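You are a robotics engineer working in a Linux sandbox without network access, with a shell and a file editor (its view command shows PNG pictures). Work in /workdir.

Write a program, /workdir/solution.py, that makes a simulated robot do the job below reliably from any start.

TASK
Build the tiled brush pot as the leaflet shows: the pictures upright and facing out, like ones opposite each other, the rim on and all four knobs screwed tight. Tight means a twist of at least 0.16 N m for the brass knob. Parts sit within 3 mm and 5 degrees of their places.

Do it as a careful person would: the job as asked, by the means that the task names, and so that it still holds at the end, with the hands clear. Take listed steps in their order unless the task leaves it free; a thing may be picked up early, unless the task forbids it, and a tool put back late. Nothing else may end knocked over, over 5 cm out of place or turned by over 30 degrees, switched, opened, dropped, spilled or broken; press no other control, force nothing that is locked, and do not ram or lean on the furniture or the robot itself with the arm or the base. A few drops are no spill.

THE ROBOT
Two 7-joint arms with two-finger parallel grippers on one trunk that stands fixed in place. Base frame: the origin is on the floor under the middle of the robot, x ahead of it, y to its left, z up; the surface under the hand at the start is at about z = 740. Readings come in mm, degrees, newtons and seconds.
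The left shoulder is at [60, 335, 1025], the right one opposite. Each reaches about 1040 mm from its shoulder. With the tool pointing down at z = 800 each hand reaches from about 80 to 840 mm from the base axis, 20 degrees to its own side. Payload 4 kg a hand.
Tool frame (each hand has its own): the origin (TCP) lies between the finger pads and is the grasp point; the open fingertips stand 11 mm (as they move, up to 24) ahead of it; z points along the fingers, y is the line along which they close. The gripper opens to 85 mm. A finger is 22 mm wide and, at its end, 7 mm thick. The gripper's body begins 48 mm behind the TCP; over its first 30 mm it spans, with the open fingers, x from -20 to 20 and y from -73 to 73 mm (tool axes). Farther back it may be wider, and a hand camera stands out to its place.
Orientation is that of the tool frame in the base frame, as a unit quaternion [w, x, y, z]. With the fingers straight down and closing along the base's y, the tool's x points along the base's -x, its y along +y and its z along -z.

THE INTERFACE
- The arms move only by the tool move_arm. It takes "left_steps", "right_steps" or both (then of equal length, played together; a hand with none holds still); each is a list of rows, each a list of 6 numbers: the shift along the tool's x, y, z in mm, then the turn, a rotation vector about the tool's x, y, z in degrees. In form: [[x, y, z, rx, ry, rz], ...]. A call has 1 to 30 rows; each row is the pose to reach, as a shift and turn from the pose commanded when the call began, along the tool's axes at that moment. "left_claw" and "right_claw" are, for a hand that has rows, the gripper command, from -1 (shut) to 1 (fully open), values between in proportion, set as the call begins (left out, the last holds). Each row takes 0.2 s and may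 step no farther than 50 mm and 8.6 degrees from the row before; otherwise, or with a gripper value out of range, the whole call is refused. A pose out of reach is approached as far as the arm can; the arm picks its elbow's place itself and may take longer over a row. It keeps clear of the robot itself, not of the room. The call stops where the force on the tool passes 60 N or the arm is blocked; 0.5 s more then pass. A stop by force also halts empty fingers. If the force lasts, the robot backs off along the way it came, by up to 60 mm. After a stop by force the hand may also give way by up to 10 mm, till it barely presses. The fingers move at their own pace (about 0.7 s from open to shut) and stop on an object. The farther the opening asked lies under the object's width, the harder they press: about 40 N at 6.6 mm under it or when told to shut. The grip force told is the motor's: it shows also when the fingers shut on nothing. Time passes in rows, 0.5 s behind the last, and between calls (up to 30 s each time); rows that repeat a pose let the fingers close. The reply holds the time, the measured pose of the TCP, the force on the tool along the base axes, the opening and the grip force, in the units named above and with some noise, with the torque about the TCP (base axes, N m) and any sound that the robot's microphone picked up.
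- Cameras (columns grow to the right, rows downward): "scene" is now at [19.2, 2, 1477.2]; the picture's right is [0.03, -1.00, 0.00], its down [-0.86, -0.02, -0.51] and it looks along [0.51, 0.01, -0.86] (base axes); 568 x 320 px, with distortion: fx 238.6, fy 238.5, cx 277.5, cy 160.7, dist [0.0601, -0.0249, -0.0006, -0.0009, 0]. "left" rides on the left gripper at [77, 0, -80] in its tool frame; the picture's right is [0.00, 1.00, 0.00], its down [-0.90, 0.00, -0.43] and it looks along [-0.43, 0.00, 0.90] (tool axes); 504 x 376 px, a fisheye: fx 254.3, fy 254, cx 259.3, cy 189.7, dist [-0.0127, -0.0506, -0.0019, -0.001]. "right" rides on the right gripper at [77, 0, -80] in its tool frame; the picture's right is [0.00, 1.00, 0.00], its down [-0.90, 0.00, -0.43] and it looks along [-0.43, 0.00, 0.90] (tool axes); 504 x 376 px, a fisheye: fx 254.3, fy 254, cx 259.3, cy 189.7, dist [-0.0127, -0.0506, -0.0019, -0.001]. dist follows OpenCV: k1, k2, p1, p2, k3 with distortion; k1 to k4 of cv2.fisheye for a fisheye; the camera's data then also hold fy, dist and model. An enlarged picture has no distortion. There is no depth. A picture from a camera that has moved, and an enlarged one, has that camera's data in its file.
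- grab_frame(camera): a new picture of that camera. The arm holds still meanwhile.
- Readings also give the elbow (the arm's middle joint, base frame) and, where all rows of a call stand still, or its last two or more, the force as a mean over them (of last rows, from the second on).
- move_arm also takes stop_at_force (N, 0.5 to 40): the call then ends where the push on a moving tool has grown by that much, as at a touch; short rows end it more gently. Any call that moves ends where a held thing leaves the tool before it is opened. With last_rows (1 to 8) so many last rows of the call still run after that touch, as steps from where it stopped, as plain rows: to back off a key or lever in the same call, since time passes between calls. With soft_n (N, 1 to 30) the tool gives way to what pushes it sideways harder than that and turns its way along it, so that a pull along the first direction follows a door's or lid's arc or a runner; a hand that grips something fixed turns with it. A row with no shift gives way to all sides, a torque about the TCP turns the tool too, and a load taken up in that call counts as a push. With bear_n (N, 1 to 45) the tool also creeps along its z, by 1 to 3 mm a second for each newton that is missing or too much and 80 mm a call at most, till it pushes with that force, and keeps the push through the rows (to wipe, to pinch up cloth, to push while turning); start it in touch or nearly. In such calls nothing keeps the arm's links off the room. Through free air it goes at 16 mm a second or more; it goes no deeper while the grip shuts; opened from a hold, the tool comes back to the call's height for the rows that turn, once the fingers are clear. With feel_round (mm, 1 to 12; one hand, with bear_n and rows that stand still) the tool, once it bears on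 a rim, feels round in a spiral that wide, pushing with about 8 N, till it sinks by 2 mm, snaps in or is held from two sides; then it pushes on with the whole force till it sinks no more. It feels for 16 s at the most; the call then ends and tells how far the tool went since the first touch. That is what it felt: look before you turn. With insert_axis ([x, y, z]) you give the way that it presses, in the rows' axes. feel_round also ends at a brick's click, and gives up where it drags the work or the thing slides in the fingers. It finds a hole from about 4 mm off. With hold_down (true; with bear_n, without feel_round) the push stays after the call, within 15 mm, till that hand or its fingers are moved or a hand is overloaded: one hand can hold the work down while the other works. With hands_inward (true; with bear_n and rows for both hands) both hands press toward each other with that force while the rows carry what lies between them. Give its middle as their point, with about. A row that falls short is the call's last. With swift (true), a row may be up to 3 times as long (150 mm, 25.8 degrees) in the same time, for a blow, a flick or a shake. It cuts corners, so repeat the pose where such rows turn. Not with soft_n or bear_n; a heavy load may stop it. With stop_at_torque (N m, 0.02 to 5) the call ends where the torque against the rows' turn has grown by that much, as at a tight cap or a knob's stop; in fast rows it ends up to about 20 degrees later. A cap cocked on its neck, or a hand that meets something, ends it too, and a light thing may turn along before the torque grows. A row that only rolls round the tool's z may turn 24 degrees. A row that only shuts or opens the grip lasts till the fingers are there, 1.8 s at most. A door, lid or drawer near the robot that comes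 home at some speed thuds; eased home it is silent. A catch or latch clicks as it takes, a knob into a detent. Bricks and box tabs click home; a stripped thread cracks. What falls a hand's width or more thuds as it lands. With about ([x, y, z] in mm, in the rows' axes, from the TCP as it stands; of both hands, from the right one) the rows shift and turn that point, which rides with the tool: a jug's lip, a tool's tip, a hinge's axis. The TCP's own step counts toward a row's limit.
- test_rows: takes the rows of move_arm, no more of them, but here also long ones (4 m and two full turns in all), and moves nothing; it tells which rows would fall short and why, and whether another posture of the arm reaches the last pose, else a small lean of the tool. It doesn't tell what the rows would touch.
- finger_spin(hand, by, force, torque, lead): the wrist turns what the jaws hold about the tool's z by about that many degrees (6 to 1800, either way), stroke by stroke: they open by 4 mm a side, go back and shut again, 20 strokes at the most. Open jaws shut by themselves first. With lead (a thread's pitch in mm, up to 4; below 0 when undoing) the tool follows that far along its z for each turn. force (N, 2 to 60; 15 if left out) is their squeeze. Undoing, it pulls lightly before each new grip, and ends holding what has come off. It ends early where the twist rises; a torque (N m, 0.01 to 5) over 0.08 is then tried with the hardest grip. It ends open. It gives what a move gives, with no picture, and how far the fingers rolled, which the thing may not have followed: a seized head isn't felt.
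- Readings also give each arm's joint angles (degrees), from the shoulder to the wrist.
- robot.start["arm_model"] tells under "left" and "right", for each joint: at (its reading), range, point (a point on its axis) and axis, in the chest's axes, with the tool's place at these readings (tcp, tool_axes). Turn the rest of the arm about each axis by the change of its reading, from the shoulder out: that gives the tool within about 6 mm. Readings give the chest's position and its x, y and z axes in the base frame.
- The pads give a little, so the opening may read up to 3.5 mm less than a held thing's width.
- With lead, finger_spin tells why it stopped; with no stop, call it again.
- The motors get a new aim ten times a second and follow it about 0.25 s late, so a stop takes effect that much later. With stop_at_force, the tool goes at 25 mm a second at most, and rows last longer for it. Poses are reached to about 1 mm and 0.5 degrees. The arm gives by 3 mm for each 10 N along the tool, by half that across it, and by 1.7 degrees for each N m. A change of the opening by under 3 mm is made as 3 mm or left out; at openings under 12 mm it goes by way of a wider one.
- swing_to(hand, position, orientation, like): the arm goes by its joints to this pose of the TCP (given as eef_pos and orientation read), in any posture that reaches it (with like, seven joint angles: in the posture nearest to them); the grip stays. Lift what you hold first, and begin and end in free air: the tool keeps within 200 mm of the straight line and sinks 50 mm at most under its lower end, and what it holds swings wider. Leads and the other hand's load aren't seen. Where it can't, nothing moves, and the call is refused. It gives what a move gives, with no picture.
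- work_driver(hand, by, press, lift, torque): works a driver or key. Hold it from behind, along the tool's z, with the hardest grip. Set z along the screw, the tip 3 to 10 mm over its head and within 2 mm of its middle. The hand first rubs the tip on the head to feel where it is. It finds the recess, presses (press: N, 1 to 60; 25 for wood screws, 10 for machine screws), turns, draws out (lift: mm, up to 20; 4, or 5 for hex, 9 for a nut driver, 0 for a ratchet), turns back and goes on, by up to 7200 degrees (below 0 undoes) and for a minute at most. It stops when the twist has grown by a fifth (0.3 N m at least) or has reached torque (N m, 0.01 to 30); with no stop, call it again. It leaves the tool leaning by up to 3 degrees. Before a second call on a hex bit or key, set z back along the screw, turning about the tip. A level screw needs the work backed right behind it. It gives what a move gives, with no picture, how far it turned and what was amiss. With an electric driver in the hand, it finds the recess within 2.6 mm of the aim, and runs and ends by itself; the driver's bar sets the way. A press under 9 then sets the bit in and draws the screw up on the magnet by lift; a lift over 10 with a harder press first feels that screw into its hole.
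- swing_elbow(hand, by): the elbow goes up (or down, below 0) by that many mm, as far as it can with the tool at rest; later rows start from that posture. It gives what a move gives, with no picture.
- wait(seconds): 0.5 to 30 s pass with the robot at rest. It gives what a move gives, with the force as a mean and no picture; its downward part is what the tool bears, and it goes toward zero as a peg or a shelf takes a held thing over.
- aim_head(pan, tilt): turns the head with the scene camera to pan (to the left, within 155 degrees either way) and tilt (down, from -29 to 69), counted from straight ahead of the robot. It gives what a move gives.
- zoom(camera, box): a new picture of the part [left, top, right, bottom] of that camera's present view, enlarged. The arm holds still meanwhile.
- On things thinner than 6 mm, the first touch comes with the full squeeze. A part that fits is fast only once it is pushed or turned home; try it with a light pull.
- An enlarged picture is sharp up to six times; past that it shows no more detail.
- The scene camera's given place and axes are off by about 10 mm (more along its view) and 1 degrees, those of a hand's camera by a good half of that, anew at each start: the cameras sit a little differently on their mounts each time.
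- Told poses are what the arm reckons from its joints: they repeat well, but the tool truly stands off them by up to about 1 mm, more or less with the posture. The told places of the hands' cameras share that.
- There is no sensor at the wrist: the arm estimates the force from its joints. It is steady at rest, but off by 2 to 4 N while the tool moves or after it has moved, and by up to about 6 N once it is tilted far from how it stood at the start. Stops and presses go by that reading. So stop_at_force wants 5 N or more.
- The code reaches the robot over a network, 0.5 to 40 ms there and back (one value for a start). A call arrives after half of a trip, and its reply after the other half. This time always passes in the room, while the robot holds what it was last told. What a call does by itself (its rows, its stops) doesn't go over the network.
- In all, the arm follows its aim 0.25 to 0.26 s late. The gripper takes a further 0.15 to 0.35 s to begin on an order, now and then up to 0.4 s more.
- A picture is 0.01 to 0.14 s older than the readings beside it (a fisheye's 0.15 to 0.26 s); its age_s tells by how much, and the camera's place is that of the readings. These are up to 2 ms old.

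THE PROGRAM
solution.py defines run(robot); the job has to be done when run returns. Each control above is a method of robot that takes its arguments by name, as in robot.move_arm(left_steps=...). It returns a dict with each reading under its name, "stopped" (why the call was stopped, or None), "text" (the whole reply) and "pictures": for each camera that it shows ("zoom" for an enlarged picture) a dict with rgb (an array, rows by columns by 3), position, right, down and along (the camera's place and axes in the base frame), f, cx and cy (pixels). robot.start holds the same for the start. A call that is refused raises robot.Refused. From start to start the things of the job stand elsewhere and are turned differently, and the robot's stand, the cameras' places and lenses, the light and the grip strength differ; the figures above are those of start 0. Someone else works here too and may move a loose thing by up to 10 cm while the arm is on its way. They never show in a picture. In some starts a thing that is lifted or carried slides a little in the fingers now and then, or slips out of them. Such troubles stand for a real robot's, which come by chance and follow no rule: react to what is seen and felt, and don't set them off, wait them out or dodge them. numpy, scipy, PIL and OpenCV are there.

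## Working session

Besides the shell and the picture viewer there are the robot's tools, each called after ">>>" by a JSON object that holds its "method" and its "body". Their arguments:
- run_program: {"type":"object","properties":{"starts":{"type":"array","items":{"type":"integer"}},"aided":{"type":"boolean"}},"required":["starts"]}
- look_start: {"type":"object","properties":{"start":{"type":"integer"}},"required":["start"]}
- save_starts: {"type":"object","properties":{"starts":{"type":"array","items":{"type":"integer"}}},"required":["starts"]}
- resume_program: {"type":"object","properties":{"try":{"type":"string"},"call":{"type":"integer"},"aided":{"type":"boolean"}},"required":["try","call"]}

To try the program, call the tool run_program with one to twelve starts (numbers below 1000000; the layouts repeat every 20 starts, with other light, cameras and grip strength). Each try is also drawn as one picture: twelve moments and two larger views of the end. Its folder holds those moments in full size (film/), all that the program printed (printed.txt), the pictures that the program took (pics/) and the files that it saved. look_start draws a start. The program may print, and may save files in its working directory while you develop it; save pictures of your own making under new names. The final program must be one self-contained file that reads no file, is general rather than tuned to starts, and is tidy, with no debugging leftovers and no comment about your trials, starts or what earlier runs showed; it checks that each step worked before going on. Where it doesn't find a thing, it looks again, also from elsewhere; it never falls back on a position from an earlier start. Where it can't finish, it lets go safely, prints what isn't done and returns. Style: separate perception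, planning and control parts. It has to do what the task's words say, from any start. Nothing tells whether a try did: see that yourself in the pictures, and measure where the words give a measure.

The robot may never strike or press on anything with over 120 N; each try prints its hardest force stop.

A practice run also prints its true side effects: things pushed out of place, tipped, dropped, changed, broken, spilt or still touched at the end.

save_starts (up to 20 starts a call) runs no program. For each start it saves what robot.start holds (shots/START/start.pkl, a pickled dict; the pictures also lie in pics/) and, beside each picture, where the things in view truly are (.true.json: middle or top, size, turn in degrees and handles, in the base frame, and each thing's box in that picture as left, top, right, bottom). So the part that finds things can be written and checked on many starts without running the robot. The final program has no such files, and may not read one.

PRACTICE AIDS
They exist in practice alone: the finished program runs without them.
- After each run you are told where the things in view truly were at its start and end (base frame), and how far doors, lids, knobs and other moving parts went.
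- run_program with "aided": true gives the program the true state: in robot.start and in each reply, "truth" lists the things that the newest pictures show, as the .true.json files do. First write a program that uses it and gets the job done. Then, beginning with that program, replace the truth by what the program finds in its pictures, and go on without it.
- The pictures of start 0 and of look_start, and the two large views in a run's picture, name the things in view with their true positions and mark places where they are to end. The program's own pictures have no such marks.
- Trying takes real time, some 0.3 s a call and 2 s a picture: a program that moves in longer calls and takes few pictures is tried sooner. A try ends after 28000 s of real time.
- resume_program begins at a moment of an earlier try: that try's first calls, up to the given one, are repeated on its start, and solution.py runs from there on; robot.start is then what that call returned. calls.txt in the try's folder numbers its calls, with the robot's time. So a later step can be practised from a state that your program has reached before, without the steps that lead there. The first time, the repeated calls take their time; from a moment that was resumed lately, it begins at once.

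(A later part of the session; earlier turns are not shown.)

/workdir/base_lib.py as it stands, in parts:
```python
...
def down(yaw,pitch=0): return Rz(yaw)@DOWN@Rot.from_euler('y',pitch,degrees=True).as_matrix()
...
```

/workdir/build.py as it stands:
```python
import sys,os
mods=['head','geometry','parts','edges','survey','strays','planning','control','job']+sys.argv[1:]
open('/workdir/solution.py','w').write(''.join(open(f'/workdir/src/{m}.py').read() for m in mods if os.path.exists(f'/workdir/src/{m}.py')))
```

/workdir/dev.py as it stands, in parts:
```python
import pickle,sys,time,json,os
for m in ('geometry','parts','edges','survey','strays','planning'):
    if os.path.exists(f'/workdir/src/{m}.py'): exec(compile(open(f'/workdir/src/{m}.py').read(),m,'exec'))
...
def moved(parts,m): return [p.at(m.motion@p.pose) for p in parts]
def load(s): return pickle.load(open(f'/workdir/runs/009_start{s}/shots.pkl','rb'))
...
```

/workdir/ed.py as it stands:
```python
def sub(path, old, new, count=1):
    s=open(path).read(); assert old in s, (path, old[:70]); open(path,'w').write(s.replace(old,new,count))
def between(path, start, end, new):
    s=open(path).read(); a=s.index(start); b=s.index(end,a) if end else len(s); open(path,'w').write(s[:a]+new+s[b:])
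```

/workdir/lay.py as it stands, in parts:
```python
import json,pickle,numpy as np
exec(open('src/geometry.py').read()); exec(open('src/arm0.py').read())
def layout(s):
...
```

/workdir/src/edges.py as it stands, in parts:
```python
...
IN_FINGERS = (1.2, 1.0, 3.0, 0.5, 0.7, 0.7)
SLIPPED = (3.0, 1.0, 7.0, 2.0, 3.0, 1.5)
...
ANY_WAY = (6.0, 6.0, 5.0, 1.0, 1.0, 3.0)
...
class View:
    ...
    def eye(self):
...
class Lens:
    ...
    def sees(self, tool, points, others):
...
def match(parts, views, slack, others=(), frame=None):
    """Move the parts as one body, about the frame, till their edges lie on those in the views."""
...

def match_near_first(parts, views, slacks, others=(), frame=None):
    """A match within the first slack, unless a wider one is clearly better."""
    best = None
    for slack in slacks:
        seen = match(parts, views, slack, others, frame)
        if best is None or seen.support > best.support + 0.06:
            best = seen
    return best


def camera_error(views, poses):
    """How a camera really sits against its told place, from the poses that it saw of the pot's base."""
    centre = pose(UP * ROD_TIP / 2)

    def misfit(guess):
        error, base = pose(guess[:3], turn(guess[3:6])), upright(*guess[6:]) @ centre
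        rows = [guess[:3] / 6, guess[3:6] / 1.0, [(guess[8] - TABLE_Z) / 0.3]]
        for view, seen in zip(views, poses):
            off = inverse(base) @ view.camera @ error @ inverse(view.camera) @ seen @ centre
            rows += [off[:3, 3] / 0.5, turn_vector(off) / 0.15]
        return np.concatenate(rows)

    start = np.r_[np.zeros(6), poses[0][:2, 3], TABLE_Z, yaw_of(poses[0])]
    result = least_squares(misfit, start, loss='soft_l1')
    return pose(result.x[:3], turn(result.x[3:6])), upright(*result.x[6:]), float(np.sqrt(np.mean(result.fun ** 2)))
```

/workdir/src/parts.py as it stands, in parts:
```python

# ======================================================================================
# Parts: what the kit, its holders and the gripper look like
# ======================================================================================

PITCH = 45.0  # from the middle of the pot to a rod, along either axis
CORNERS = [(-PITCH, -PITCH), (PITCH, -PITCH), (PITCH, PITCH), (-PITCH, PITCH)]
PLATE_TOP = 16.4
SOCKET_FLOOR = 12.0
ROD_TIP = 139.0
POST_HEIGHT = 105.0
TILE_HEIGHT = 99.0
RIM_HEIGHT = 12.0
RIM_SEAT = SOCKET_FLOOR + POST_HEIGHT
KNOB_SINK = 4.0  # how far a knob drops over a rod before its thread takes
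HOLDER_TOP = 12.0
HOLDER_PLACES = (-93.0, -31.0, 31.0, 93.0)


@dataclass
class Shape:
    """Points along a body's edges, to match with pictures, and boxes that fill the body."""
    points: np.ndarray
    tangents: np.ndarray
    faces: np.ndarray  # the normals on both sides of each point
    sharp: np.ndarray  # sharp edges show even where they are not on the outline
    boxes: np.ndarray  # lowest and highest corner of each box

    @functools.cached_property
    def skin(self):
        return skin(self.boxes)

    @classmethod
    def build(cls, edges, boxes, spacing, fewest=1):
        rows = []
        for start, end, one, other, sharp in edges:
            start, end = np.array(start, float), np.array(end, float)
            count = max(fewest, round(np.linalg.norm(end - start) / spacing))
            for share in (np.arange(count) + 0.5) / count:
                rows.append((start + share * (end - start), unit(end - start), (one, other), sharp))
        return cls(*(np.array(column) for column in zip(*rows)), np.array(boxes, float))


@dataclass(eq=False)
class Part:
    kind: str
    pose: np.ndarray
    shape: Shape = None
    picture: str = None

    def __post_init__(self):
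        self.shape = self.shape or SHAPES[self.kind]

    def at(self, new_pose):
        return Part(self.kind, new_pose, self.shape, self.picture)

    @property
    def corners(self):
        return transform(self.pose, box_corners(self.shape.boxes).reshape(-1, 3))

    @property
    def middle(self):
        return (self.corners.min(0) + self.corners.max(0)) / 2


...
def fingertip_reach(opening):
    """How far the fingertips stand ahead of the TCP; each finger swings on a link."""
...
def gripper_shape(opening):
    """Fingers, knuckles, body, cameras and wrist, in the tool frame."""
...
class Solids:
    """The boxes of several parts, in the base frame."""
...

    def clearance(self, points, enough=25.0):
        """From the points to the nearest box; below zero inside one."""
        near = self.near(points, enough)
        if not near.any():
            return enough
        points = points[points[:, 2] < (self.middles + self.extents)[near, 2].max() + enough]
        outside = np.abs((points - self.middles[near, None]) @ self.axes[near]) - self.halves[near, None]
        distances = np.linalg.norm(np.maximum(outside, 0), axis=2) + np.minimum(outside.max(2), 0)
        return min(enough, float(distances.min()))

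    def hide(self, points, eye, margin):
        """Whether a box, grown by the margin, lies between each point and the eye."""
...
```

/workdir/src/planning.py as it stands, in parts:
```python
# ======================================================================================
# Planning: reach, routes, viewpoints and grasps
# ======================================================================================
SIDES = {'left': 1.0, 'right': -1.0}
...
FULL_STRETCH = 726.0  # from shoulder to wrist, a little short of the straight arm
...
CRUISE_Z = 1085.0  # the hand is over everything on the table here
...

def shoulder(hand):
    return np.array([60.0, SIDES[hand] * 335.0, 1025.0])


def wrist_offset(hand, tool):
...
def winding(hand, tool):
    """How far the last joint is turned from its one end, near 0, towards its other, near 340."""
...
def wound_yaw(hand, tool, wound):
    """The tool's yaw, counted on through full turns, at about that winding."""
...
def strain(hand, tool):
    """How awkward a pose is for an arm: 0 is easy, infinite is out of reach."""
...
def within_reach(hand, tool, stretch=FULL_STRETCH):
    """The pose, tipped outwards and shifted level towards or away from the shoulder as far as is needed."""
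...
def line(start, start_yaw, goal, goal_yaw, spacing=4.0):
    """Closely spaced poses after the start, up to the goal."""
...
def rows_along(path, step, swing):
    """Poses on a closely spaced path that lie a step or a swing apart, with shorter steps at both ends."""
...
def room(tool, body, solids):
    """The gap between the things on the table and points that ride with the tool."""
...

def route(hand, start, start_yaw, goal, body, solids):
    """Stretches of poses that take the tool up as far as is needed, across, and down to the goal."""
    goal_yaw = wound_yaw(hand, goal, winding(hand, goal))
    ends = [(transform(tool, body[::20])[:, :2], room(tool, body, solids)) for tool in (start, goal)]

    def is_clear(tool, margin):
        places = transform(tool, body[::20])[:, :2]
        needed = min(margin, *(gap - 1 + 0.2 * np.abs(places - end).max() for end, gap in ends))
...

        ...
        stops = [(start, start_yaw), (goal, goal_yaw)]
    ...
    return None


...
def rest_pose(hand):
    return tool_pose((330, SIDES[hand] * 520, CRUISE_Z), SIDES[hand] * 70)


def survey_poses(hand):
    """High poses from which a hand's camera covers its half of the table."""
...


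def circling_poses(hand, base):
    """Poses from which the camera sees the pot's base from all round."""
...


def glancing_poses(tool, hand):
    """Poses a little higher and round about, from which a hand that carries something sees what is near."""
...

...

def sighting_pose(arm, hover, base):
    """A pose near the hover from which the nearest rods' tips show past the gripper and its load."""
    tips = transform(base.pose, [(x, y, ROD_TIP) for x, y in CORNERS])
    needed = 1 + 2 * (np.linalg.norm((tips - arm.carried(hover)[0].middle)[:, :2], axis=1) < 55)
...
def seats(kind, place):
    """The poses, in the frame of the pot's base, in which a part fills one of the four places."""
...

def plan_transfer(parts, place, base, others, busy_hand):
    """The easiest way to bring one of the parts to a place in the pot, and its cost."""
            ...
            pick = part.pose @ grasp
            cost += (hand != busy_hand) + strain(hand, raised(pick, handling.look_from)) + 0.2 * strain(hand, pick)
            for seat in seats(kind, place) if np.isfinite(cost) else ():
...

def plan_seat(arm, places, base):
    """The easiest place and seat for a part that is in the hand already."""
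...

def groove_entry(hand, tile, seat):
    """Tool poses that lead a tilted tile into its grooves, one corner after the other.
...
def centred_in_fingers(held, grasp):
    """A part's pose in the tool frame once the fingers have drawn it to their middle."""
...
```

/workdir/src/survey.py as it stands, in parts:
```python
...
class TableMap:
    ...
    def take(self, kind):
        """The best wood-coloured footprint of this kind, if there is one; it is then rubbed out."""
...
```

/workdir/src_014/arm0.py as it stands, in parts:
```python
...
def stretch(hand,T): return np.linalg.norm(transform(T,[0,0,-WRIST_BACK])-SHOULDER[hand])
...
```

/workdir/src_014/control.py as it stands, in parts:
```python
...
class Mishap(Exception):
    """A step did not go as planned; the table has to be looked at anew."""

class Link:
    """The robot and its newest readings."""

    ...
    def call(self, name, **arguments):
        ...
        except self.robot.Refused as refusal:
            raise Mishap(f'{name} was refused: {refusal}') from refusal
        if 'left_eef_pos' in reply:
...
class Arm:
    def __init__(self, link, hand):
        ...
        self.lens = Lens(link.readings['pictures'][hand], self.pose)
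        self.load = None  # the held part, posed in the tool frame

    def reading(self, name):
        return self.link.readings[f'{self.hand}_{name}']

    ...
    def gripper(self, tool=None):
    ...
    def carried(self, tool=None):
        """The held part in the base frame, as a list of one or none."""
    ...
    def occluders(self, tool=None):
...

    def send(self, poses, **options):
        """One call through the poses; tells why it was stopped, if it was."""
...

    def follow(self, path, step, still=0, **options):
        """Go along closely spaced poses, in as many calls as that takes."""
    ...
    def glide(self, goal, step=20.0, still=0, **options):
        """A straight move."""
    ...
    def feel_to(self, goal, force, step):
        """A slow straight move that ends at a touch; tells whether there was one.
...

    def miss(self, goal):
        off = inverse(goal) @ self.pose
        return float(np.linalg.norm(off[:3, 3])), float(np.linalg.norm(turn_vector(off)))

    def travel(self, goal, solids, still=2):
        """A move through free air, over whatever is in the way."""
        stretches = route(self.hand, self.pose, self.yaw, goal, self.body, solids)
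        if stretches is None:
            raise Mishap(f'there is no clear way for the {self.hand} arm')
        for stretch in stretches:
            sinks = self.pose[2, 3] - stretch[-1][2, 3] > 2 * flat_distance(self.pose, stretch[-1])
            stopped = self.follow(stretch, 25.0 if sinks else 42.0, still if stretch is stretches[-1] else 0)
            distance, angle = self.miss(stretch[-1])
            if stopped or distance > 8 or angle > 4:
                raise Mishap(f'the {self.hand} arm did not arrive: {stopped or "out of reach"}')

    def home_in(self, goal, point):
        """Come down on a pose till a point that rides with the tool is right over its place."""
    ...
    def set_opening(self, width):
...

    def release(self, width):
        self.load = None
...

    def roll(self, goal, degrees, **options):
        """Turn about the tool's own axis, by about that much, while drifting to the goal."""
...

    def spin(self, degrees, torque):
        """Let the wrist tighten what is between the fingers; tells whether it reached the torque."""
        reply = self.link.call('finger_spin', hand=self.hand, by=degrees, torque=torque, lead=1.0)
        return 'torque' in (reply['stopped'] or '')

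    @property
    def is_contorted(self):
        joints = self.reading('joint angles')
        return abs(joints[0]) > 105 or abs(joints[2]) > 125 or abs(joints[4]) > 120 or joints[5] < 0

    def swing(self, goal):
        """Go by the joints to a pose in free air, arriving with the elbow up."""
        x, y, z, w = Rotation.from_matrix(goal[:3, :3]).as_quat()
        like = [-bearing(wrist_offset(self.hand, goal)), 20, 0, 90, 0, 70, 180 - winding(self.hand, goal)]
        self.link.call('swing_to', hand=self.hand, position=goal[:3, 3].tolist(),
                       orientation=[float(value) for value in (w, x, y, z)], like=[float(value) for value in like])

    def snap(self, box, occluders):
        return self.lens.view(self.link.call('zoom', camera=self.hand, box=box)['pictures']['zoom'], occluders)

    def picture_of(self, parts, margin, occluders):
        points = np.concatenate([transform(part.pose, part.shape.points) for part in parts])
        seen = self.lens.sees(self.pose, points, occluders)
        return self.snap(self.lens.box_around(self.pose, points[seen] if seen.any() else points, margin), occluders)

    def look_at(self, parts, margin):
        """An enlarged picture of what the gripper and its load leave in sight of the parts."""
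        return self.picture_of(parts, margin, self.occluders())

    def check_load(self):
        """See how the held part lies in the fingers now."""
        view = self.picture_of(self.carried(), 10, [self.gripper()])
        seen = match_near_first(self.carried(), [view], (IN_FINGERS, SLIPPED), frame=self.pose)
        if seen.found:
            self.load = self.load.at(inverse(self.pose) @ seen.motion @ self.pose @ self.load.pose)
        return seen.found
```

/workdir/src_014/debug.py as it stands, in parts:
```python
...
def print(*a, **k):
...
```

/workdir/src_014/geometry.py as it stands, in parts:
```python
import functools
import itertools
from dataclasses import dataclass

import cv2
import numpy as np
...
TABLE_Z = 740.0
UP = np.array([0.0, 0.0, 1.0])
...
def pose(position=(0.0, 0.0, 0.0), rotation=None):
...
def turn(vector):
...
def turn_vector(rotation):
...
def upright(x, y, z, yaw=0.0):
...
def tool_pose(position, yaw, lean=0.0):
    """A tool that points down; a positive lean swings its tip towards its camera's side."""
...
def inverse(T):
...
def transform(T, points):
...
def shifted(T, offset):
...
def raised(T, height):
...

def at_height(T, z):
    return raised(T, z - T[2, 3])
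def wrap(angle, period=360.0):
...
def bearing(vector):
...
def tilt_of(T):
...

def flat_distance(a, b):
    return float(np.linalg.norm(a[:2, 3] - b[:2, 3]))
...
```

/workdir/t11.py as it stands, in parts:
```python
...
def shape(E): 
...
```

```bash
cd /workdir && rm -rf src_016 && cp -r src src_016 && cat > /tmp/e1.py <<'EOF'
from ed import *
sub('src/geometry.py', "import functools\nimport itertools\nfrom dataclasses import dataclass\n", "import functools\nimport heapq\nimport itertools\nfrom dataclasses import dataclass, replace\n")
sub('src/geometry.py', '''def at_height(T, z):''', '''def backed(T, distance):
    return T @ pose((0, 0, -distance))


def at_height(T, z):''')
sub('src/geometry.py', '''def flat_distance(a, b):''', '''def tool_tilt(T):
    return 180 - tilt_of(T)


def difference(a, b):
    """The distance and the angle between two poses."""
    off = inverse(a) @ b
    return float(np.linalg.norm(off[:3, 3])), float(np.linalg.norm(turn_vector(off)))


def flat_distance(a, b):''')
sub('src/parts.py', '''    @property
    def middle(self):''', '''    @property
    def skin(self):
        return transform(self.pose, self.shape.skin)

    @property
    def middle(self):''')
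sub('src/parts.py', "def clearance(self, points, enough=25.0):", "def clearance(self, points, enough=35.0):")
sub('src/edges.py', "@dataclass\nclass View:", "@dataclass(eq=False)\nclass View:")
between('src/edges.py', 'def match_near_first', 'def camera_error', '''def clearest(matches):
    """The first of the matches, unless a later one is clearly better."""
    best = None
    for seen in matches:
        if best is None or seen.support > best.support + 0.06:
            best = seen
    return best


def match_near_first(parts, views, slacks, others=(), frame=None):
    return clearest(match(parts, views, slack, others, frame) for slack in slacks)


def match_held(guesses, view, tool):
    """The motion from the first guess to where the view shows a held part, which may be near any of the guesses."""
    def near(guess, slack):
        seen = match([guess], [view], slack, frame=tool)
        return replace(seen, motion=seen.motion @ guess.pose @ inverse(guesses[0].pose))

    others = [near(guess, SLIPPED) for guess in guesses]
    return clearest([near(guesses[0], IN_FINGERS), max(others, key=lambda seen: seen.support)])


''')
open('src/edges.py','a').write('''

def calibration(views, base, others):
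    """A camera's error and the true pose of the base, from views all round it; None if they do not agree.

    What the first views tell of the error helps to find the base in the others.
    """
    error, misfit, poses = np.eye(4), np.inf, {}
    for view in views + views:
        corrected = replace(view, camera=view.camera @ error)
        seen = match([base], [corrected], ANY_WAY, others)
        poses.pop(view, None)
        if seen.found:
            poses[view] = view.camera @ inverse(corrected.camera) @ seen.motion @ base.pose
            error, base_pose, misfit = camera_error(list(poses), list(poses.values()))
            base = base.at(base_pose)
    return (error, base.pose) if len(poses) >= len(views) - 1 and misfit < 1.5 else None
''')

P='src/planning.py'
between(P, '@dataclass\nclass Handling', 'def shoulder', '''@dataclass
class Handling:
    """How a kind of part is gripped and put in; heights in millimetres."""
    width: float
    opening: float
    look_from: float  # over the grasp
    lift: float  # that frees it from its holder
    slide: float  # that it can make in the fingers without falling out
    entry: float  # over its seat, where it first meets the pot
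    hover: float  # over its seat, where it is well above the rods


HANDLING = {
    'post': Handling(24.0, 46, 52, 35, 30, ROD_TIP - SOCKET_FLOOR, ROD_TIP - SOCKET_FLOOR + 11),
    'tile': Handling(7.0, 30, 54, 40, 29, SOCKET_FLOOR + POST_HEIGHT - PLATE_TOP, ROD_TIP - PLATE_TOP + 11),
    'rim': Handling(25.0, 48, 70, 25, 8, ROD_TIP - RIM_SEAT, ROD_TIP - RIM_SEAT + 15),
    'knob': Handling(21.2, 38, 55, 20, 8, KNOB_SINK, KNOB_SINK + 22),
}


''')
between(P, 'def route(', 'def survey_poses', '''def route(hand, start, start_yaw, goal, body, solids, margin):
    """Stretches of poses that take the tool up as far as is needed, across, and down to the goal."""
    def gap_at(tool):
        return min(room(tool, body, solids), transform(tool, body)[:, 2].min() - TABLE_Z)

    def is_clear(tool, wanted):
        places = transform(tool, body[::20])[:, :2]
        return gap_at(tool) >= min(wanted, *(gap - 1 + 0.2 * np.abs(places - end).max() for end, gap in ends))

    goal_yaw = wound_yaw(hand, goal, winding(hand, goal))
    ends = [(transform(tool, body[::20])[:, :2], gap_at(tool)) for tool in (start, goal)]
    for wanted, height in itertools.product((margin, 8, 2), max(start[2, 3], goal[2, 3]) + np.arange(0, 300, 15)):
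        stops = [(start, start_yaw), (goal, goal_yaw)]
        stops[1:1] = [(at_height(tool, height), yaw) for tool, yaw in stops if height - tool[2, 3] > 10]
        stretches = [[within_reach(hand, tool, FULL_STRETCH + 3) for tool in line(*one, *other)]
                     for one, other in zip(stops, stops[1:])]
        if all(is_clear(tool, wanted) for stretch in stretches for tool in stretch[::3]):
            return stretches
    return None


def ranked(options, further_cost):
    """Goes through the possible ones of (cost, option) pairs, the best first.

    The further cost of an option is worked out only when it may matter.
    """
    queue = [(cost, True, i, option) for i, (cost, option) in enumerate(options)]
    heapq.heapify(queue)
    while queue and np.isfinite(queue[0][0]):
        cost, unfinished, i, option = heapq.heappop(queue)
        if unfinished:
            heapq.heappush(queue, (cost + further_cost(option), False, i, option))
        else:
            yield cost, option


def cheapest(options, further_cost):
    return next(ranked(options, further_cost), (np.inf, None))


def rest_pose(hand):
    return tool_pose((420, SIDES[hand] * 540, CRUISE_Z), SIDES[hand] * 100)


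''')
between(P, 'def survey_poses', 'def circling_poses', '''def survey_poses(hand, attempt):
    """High poses from which a hand's camera covers its half of the table; they differ from attempt to attempt."""
    aside = turn(UP * 100 * attempt) @ (45 * bool(attempt), 0, 0)
    places = [aside + (x, SIDES[hand] * y, CRUISE_Z) for x, y in ((450, 380), (620, 330), (600, 60), (440, 60))]
    return [within_reach(hand, tool_pose(place, bearing(place - shoulder(hand)) + SIDES[hand] * 20)) for place in places]


''')
between(P, 'def glancing_poses', 'def sighting_pose', '''def glancing_poses(hand, point):
    """Poses over a point and round about it, from which the camera sees what is near."""
    middle = np.r_[point[:2], max(point[2] + 30, 1000)]
    return [within_reach(hand, tool_pose(middle + turn([0, 0, yaw]) @ (40, 0, 0), yaw), 712)
            for yaw in bearing(middle - shoulder(hand)) + SIDES[hand] * np.array([50, 130, 210, 290])]


def viewpoint(arms, eye, targets, busy_hand, others=()):
    """The arm and the pose that best show the targets from about the eye, and the cost."""
    options = []
    for arm, yaw, lean in itertools.product(arms, range(0, 360, 15), (0, 15, -15)):
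        tool = tool_pose((0, 0, 0), yaw, lean)
        wanted = shifted(tool, eye - (tool @ arm.lens.mount)[:3, 3])
        tool = within_reach(arm.hand, wanted, 700)
        cost = strain(arm.hand, tool) + abs(lean) / 30 + flat_distance(tool, wanted) / 30 + (arm.hand != busy_hand)
        options.append((cost, (arm, tool)))
    solids = Solids(others)
    blocked = np.mean(solids.hide(targets, eye, 0.0)) if others else 0.0

    def further_cost(option):
        arm, tool = option
        if room(tool, arm.body, solids) < 15:
            return np.inf
        return 20 * np.mean(~arm.lens.sees(tool, targets, arm.occluders(tool)))

    cost, best = cheapest(options, further_cost)
    return cost + 10 * blocked, best


def close_viewpoints(arms, part, busy_hand, others):
    """Three arms and poses that show a part from different sides."""
    headings = range(0, 360, 40)
    eyes = [np.r_[part.middle[:2], max(1020, part.corners[:, 2].max() + 160)] + turn(UP * heading) @ (110, 0, 0)
            for heading in headings]
    choices = [viewpoint(arms, eye, part.skin[::3], busy_hand, others) for eye in eyes]

    def cost(trio):
        apart = min(abs(wrap(headings[a] - headings[b])) for a, b in itertools.combinations(trio, 2))
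        return sum(choices[i][0] for i in trio) + (120 - apart) / 12

    best = [choices[i][1] for i in min(itertools.combinations(range(len(eyes)), 3), key=cost) if choices[i][1]]
    return sorted(best, key=lambda option: (option[0].hand != busy_hand, winding(option[0].hand, option[1])))


''')
sub(P, '''    """A pose near the hover from which the nearest rods' tips show past the gripper and its load."""
''', '''    """A pose from which the nearest rods' tips show past the gripper and its load, even if that has slid down."""
    hover = raised(hover, 0.7 * HANDLING[arm.load.kind].slide)
''')
sub(P, '''@dataclass
class Transfer:''', '''def seat_of(part, base):
    """The place in the pot that a part fills and its seat there, or None."""
    for place in range(4):
        for seat in seats(part.kind, place):
            distance, angle = difference(base.pose @ seat, part.pose)
            if distance < 3.0 and (tilt_of(part.pose) < 10 if part.kind == 'knob' else angle < 5):
                return place, seat
    return None


@dataclass
class Transfer:''')
sub(P, "def plan_transfer(parts, place, base, others, busy_hand):", "def plan_transfer(parts, place, base, others, busy_hand, whim):")
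sub(P, "cost += (hand != busy_hand) + strain(hand, raised(pick, handling.look_from)) + 0.2 * strain(hand, pick)",
       "cost += whim() + (hand != busy_hand) + strain(hand, raised(pick, handling.look_from)) + 0.2 * strain(hand, pick)")
between(P, 'def plan_seat(', 'def groove_entry', '')
open('src/regrip.py','w').write('''

# ======================================================================================
# Planning, 2: standing up a part that has fallen
# ======================================================================================

MOST_TILT = 62.0  # of the tool
FINGER_ROOM = 10.0  # how much wider than the part the fingers open
APPROACH = 45.0
LAID_DOWN = 8.0  # the cost of leaving a part lying, to be stood up with another grip
TABLE_SPOTS = list(itertools.product(range(430, 721, 58), range(-480, 401, 55)))

# Patches that the pads can take: a frame whose y axis is the closing line, the width, and half sizes along x and z
PATCHES = {
    'post': [(upright(0, 0, z, yaw), 24.0, 12, 15) for z in (18, 52, 87) for yaw in (0, 90)],
    'tile': [(upright(x, 0, z), 7.0, 14, 14) for x, z in ((0, 84), (0, 14), (-23, 50), (23, 50), (-23, 84), (23, 84))]
    + [(upright(0, 0, z, 90), 74.5, 3.5, 12) for z in (20, 50, 80)],
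    'rim': [(upright(0, 0, 0, side) @ pose((0, 47.5, 6)), 25.0, 15, 6) for side in range(0, 360, 90)],
    'knob': [(upright(0, 0, 8.7, yaw), 21.2, 2.9, 4.6) for yaw in range(0, 180, 30)],
}
LYING_TURNS = {'post': range(0, 360, 90), 'tile': (0, 180), 'rim': (), 'knob': range(0, 360, 30)}
HARMLESS_DROP = {'post': 0.0, 'tile': 0.0, 'rim': 0.0, 'knob': 2.5}


@dataclass
class Regrip:
    hand: str
    width: float
    grasp: np.ndarray
    rest: np.ndarray = None


def on_table(part, rotation):
    """The part's pose, turned that way, with its middle over the origin and its lowest point on the table."""
    turned = part.at(pose(rotation=rotation))
    lowest = transform(turned.pose, part.shape.points)[:, 2].min()
    return pose((*-turned.middle[:2], TABLE_Z - lowest), rotation)


def resting_ways(part):
    """(Cost, pose) for standing upright and for lying with the top towards -x."""
    lying = [turn([0, 0, -90]) @ turn([90, 0, 0]) @ turn(UP * yaw) for yaw in LYING_TURNS[part.kind]]
    return [(0.0, on_table(part, np.eye(3)))] + [(LAID_DOWN, on_table(part, rotation)) for rotation in lying]


def headroom(tool, width):
    """How far the gripper stays over the table, with more to spare the farther back it is."""
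    body = gripper_shape(width).skin
    spare = 0.1 * np.maximum(fingertip_reach(width) - 12 - body[:, 2], 0)
    return float(np.min(transform(tool, body)[:, 2] - spare)) - TABLE_Z


def slanting_grasps(part):
    """(Cost, width, tool pose in the part's frame) for grips that suit the part as it lies and some way to rest it."""
    offsets = np.array(list(itertools.product(range(-12, 13, 2), [0], range(-4, 19, 1))), float)
    ways = resting_ways(part)
    for (frame, width, half_x, half_z), angle, roll in itertools.product(PATCHES[part.kind], range(0, 360, 15), (0, 180)):
        tip = fingertip_reach(width)
        aimed = backed(frame @ pose(rotation=turn([0, angle, 0]) @ turn(UP * roll)), tip)
        pick = part.pose @ aimed
        if tool_tilt(pick) > MOST_TILT:
            continue
        grid = list(itertools.product(np.linspace(-half_x, half_x, 9), [0], np.linspace(-half_z, half_z, 9)))
        patch = transform(inverse(aimed) @ frame, grid) - offsets[:, None]
        areas = 4 * half_x * half_z * np.mean((np.abs(patch[..., 0]) < 11) & (patch[..., 2] < tip), axis=1)
        areas[headroom(pick, width) + offsets @ pick[2, :3] < 1] = 0
        lever = np.linalg.norm(transform(part.pose, frame[:3, 3]) - part.middle)
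        for _, rest in ways:
            put = rest @ aimed
            if tool_tilt(put) <= MOST_TILT:
                clear = headroom(put, width) + offsets @ put[2, :3] > 1 - HARMLESS_DROP[part.kind]
                best = np.argmax(clear * areas - 0.3 * np.linalg.norm(offsets, axis=1))
                if clear[best] and areas[best] > 15:
                    cost = 40 / areas[best] + lever / 60 + (tool_tilt(pick) / 50) ** 2
                    yield cost, width, aimed @ pose(offsets[best])
                    break


def tightness(tool, width, solids):
    """How tight it is for the opened gripper on its way down and along its fingers to a pose."""
    body = gripper_shape(min(width + FINGER_ROOM, 85)).skin
    way = [backed(tool, back) for back in np.linspace(0, APPROACH, 4)]
    gap = min(room(one, body, solids) for one in way + [raised(way[-1], up) for up in (35, 70, 110)])
    return np.inf if gap < 1.5 else (max(0, 20 - gap) / 10) ** 2


def free_spots(others):
    """(Cost, place) for the spots on the table that have room round them."""
    solids = Solids(others)
    gaps = [solids.clearance(np.array([(x, y, TABLE_Z + 5)]), 130) for x, y in TABLE_SPOTS]
    return [(((130 - gap) / 40) ** 2, np.array([x, y, TABLE_Z])) for (x, y), gap in zip(TABLE_SPOTS, gaps) if gap > 40]


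def plan_rests(hand, tool, held, width, spots, solids):
    """Goes through (cost, pose) for putting down a part that is held at a pose, the best first."""
    grasp, options = inverse(held.pose), []
    for way_cost, way in resting_ways(held):
        tilt = tool_tilt(way @ grasp)
        if tilt > MOST_TILT + 4 or headroom(way @ grasp, width) < -0.5 - HARMLESS_DROP[held.kind]:
            continue
        for (cost, spot), yaw in itertools.product(spots, range(-45, 46, 30) if way_cost else range(0, 360, 30)):
            rest = upright(*spot[:2], 0, bearing(spot - shoulder(hand)) + yaw) @ way
            cost += way_cost + (tilt / 50) ** 2 + flat_distance(rest, tool) / 400
            options.append((cost, rest))

    def further_cost(rest):
        put = rest @ grasp
        cost = strain(hand, put) + strain(hand, raised(put, 60)) + abs(winding(hand, put) - winding(hand, tool)) / 300
        if np.isinf(cost) or solids.clearance(held.at(rest).skin) < 15:
            return np.inf
        return cost + tightness(put, width, solids)

    return ranked(options, further_cost)


def plan_regrips(part, others, whim):
    """Goes through the ways to take a part from where it lies and put it down better, the best first."""
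    spots, solids, with_part = free_spots(others), Solids(others), Solids([part, *others])
    options = []
    for (cost, width, grasp), hand in itertools.product(slanting_grasps(part), SIDES):
        pick = part.pose @ grasp
        cost += whim() + strain(hand, pick) + strain(hand, backed(pick, APPROACH))
        options.append((cost, Regrip(hand, width, grasp)))

    def further_cost(plan):
        pick = part.pose @ plan.grasp
        if np.isinf(tightness(pick, plan.width, with_part) + tightness(pick, plan.width, solids)):
            return np.inf
        cost, plan.rest = next(plan_rests(plan.hand, pick, part.at(inverse(plan.grasp)), plan.width, spots, solids),
                               (np.inf, None))
        return cost + tightness(pick, plan.width, solids)

    return (plan for _, plan in ranked(options, further_cost))
''')
sub(P, "# Planning: reach, routes, viewpoints and grasps", "# Planning, 1: reach, routes, viewpoints and grasps")
sub('src/regrip.py', "np.isinf(tightness(pick, plan.width, with_part) + tightness(pick, plan.width, solids))", "np.isinf(tightness(pick, plan.width, with_part))")
sub('build.py', "'planning',", "'planning','regrip',")
sub('dev.py', "'strays','planning')", "'strays','planning','regrip')")
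EOF
PYTHONPATH=. python /tmp/e1.py && python -c "
from dev import *
print('ok', winding('left',rest_pose('left')), strain('left',rest_pose('left')))"
```

```text
ok 70.3408907640049 0.0
```

```bash
cd /workdir && cat > /tmp/e2.py <<'EOF'
from ed import *
sub('src/planning.py', "CRUISE_Z), SIDES[hand] * 100)", "CRUISE_Z), SIDES[hand] * 70)")
C='src/control.py'
sub(C, '''class Link:
''', '''class Refusal(Mishap):
    """The robot would not take a call, and nothing has moved."""


class Link:
''')
sub(C, "raise Mishap(f'{name} was refused: {refusal}') from refusal", "raise Refusal(f'{name} was refused: {refusal}') from refusal")
sub(C, '''        self.load = None  # the held part, posed in the tool frame
''', '''        self.load = None  # the held part, posed in the tool frame
        self.gripped = None  # the same, as it was before any sliding
        self.lost = None  # where the last part was let go of or lost
''')
between(C, '    def send(self', '    def follow(', '''    def rows(self, poses):
        steps = [inverse(self.pose) @ tool for tool in poses]
        return {f'{self.hand}_steps': [[float(value) for value in np.r_[step[:3, 3], turn_vector(step)]] for step in steps]}

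    def send(self, poses, **options):
        """One call through the poses; tells why it was stopped, if it was."""
        stopped = self.link.call('move_arm', **self.rows(poses), **options)['stopped']
        if self.load and (self.opening < 2.5 or 'left the tool' in (stopped or '')):
            kind = self.load.kind
            self.release(HANDLING[kind].opening)
            raise Mishap(f'the {kind} slipped out of the fingers')
        return stopped

    def can_reach(self, goals):
        """Whether the joints would let the arm go through the poses in turn."""
        poses, yaw = [self.pose], self.yaw
        for goal in goals:
            goal_yaw = wound_yaw(self.hand, goal, winding(self.hand, goal))
            poses += rows_along([poses[-1], *line(poses[-1], yaw, goal, goal_yaw)], 200.0, 60.0)
            yaw = goal_yaw
        try:
            return 'every row is in reach' in self.link.call('test_rows', **self.rows(poses[1:]))['text']
        except Refusal:
            return False

''')
between(C, '    def miss(self', '    def home_in', '''    def miss(self, goal):
        return difference(goal, self.pose)

    def travel(self, goal, solids, still=2):
        """A move through free air, over whatever is in the way."""
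        stretches = route(self.hand, self.pose, self.yaw, goal, self.body, solids, 32 if self.load else 20)
        if stretches is None:
            raise Mishap(f'there is no clear way for the {self.hand} arm')
        for stretch in stretches:
            sinks = self.pose[2, 3] - stretch[-1][2, 3] > 2 * flat_distance(self.pose, stretch[-1])
            stopped = self.follow(stretch, 25.0 if sinks else 42.0, still if stretch is stretches[-1] else 0)
            distance, angle = self.miss(stretch[-1])
            if stopped or distance > 8 or angle > 4:
                raise Mishap(f'the {self.hand} arm did not arrive: {stopped or "out of reach"}')

''')
between(C, '    def release(self', '    def roll(', '''    def take(self, part, grasp, width):
        """Come in along the fingers from just short of a grasp and shut them on the part."""
        goal, opening = part.pose @ grasp, self.opening
        if self.feel_to(goal, 8.0, 5.0) and self.miss(goal)[0] > 3:
            self.glide(backed(goal, APPROACH))
            raise Mishap(f'the fingers met something on the way to the {part.kind}')
        self.set_opening(0)
        if abs(self.opening - width) > 2:
            self.set_opening(opening)
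            self.glide(backed(goal, APPROACH))
            raise Mishap(f'the fingers did not shut on the {part.kind}')
        self.load = self.gripped = part.at(centred_in_fingers(inverse(self.pose) @ part.pose, grasp))

    def release(self, width):
        self.lost, self.load = self.carried()[0], None
        self.set_opening(width)

''')
between(C, '    def spin(self', '    def snap(', '''    def spin(self, degrees, torque):
        """Let the wrist turn what is between the fingers; tells how far it rolled and whether it reached the torque."""
        reply = self.link.call('finger_spin', hand=self.hand, by=degrees, torque=torque, lead=1.0)
        return reply['fingers rolled'], 'torque' in (reply['stopped'] or '')

    def twist(self, degrees, push):
        """Press along the fingers, which keeps the work from sliding, and turn them clockwise."""
        angles = [0.0] * 8 + list(np.linspace(0, degrees, 6)) + [degrees]
        self.send([self.pose @ upright(0, 0, 0, angle) for angle in angles], bear_n=push)
        self.send([backed(self.pose, 0.3 * push)])

    @property
    def is_contorted(self):
        joints = self.reading('joint angles')
        return abs(joints[0]) > 105 or joints[1] < -5 or abs(joints[2]) > 125 or abs(joints[4]) > 120 or joints[5] < 0

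    @property
    def is_askew(self):
        """Whether the elbow has drifted from its place over the line from shoulder to wrist."""
        joints = self.reading('joint angles')
        return joints[1] < 0 or abs(joints[2]) > 45

    def swing(self, goal):
        """Go by the joints to a pose in free air, arriving with the elbow up; stay if that cannot be done."""
        x, y, z, w = Rotation.from_matrix(goal[:3, :3]).as_quat()
        heading = -SIDES[self.hand] * bearing(wrist_offset(self.hand, goal))
        like = [heading, 20, 0, 90, 0, 70, 180 - winding(self.hand, goal)]
        with contextlib.suppress(Refusal):
            self.link.call('swing_to', hand=self.hand, position=goal[:3, 3].tolist(),
                           orientation=[float(value) for value in (w, x, y, z)], like=[float(value) for value in like])

''')
between(C, '    def check_load', None, '''    def check_load(self):
        """See how the held part lies in the fingers now; it may have slid down since it was gripped."""
        gripped = self.pose @ self.gripped.pose
        guesses = self.carried() + [self.load.at(raised(gripped, -slide))
                                    for slide in np.arange(0, HANDLING[self.load.kind].slide, 7)]
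        seen = match_held(guesses, self.picture_of(guesses, 10, [self.gripper()]), self.pose)
        if seen.found:
            self.load = self.load.at(inverse(self.pose) @ seen.motion @ self.pose @ self.load.pose)
        return seen.found
''')
sub('src/geometry.py', 'import functools\n', 'import contextlib\nimport functools\n')
EOF
PYTHONPATH=. python /tmp/e2.py; cat src/exp2.py | head -50; grep -h "finger" runs/016_start25/log.txt | head -5 | cut -c1-250; cat runs/019_start36/printed.txt | tail -5 | cut -c1-300; ls runs/019_start36
```

```text
def _run(robot):
    import random
    B = Builder(robot); b = B.bench
    b.take_stock()
    rnd = random.Random(int(abs(b.base.pose[0, 3]) * 100))
    homes = [p.at(p.pose) for p in b.loose]
    def drop(arm, place, seat):
        kind = arm.load.kind
        hover = raised(b.base.pose @ seat @ inverse(arm.load.pose), HANDLING[kind].hover)
        st = route(arm.hand, arm.pose, arm.yaw, hover, arm.body, Solids(b.things()))
        path = sum(st, []); k = int(len(path) * rnd.uniform(0.15, 0.85))
        if k > len(st[0]) + 2: arm.follow(st[0], 42.0); arm.follow(path[len(st[0]):k], 42.0)
        else: arm.follow(path[:k], 42.0)
        rest = path[k:len(st[0])] if k < len(st[0]) - 3 else path[k:]
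        rows = rows_along([arm.pose] + rest, 42.0, ROW_SWING)[:6]
        log('TAG drop', kind, arm.carried()[0].middle); arm.load = None
        arm.send(rows, **{f'{arm.hand}_claw': (HANDLING[kind].width + 7) / 42.5 - 1})
        arm.send([arm.pose] * 4)
        arm.glide(within_reach(arm.hand, at_height(arm.pose, 1040)))
    B.mount = drop
    for kind, picture, place in (('knob', None, 0), ('knob', None, 1), ('knob', None, 2), ('rim', None, 0), ('tile', 'fish', 0), ('post', None, 1), ('tile', 'flower', 3), ('post', None, 2), ('tile', 'flower', 1), ('post', None, 3)):
        if kind == 'rim' and rnd.random() < 0.5: continue
        try: B.do_step(kind, picture, [place])
        except Mishap as m:
            print(m)
            for arm in b.arms.values():
                arm.load = None; arm.glide(within_reach(arm.hand, at_height(arm.pose, CRUISE_Z)))
    n0 = len(STATE['views'])
    for hand in sorted(SIDES, key=lambda hand: hand != b.active): b.survey(b.arms[hand], survey_poses(hand))
    log('TAG survey', n0, len(STATE['views']))
    things = {(t['name'], tuple(t['centre'])): t for v in STATE['views'][n0:] for t in v['truth'] if KIND.get(t['name']) in KIT}
    strays = [t for t in things.values() if min(np.linalg.norm(h.middle - t['centre']) for h in homes) > 8]
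    for t in sorted(strays, key=lambda t: t['centre'][1] * SIDES[b.active] * -1):
        c = np.array(t['centre']); arm = b.arms['left' if c[1] > 0 else 'right']; ids = []
        _print(t['name'], t['centre'], 'tilt', t['tilt'], 'yaw', t['yaw'])
        try:
            for yaw in bearing(c - shoulder(arm.hand)) + SIDES[arm.hand] * np.array([60, 180, 300])[::1 if winding(arm.hand, arm.pose) < 180 else -1]:
                tool = within_reach(arm.hand, tool_pose(np.r_[c[:2], 935] + turn([0, 0, yaw]) @ (-15, 0, 0), yaw), 712)
                arm.set_opening(85); b.go(arm, tool)
                ids.append(arm.snap(arm.lens.box_around(arm.pose, c[None], 45 if 'knob' in t['name'] else 90), arm.occluders()).id)
        except Mishap as m: print(m)
        log('TAG close', json.dumps(dict(t=t, ids=ids)))
import json
[343|572]       finger l 0 {'by': 120, 'torque': 0.24, 'lead': 1.0} [ 417.1 -101.1  896.5] F [-1.6  2.2  0.6] w 31.6 j [ 32  46 -35  73  26  68  74] Mz 0.08  | knob [ -0.1   0.1 -16.5] z870 y-77 t0 base[-173.0]
[343|572]    ! finger_spin ['fingers rolled: 120.0', 'strokes: 2']
[344|588]       finger l 0 {'by': 120, 'torque': 0.24, 'lead': 1.0} [ 417.  -101.1  895.9] F [-0.3  2.1 -1.7] w 31.1 j [ 32  45 -34  73  25  68  75] Mz 0.02  | knob [  0.    0.1 -16.9] z870 y163 t0 base[-173.0]
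[344|588]    ! finger_spin ['fingers rolled: 120.0', 'strokes: 3']
[345|604]       finger l 0 {'by': 120, 'torque': 0.24, 'lead': 1.0} [ 417.3 -101.6  895.6] F [-1.4  1.8 -2.7] w 32.5 j [ 33  45 -33  73  25  67  76] Mz -0.03  | knob [ -0.3   0.6 -16.6] z869 y43 t0 base[-173.0]
('spin', 660.5, np.float64(895.6), 1.3, -0.04, np.float64(89.83844097403885), 32.9, 42.0, -180.0, ['fingers rolled: 480.0', 'strokes: 4'])
('back', 664.0, np.float64(897.0), 1.0, -0.07, np.float64(-164.82670954999293), 32.9, 42.0, -180.0, [])
('shut', 665.1, np.float64(896.8), 0.5, -0.02, np.float64(-164.82591618902057), 20.8, 42.0, -180.0, [])
('press', 667.7, np.float64(896.7), 19.6, -0.07, np.float64(-164.7127026732961), 20.8, 39.0, -180.0, [])
calls.txt
film
film.png
printed.txt
rows.pkl
solution.py
```

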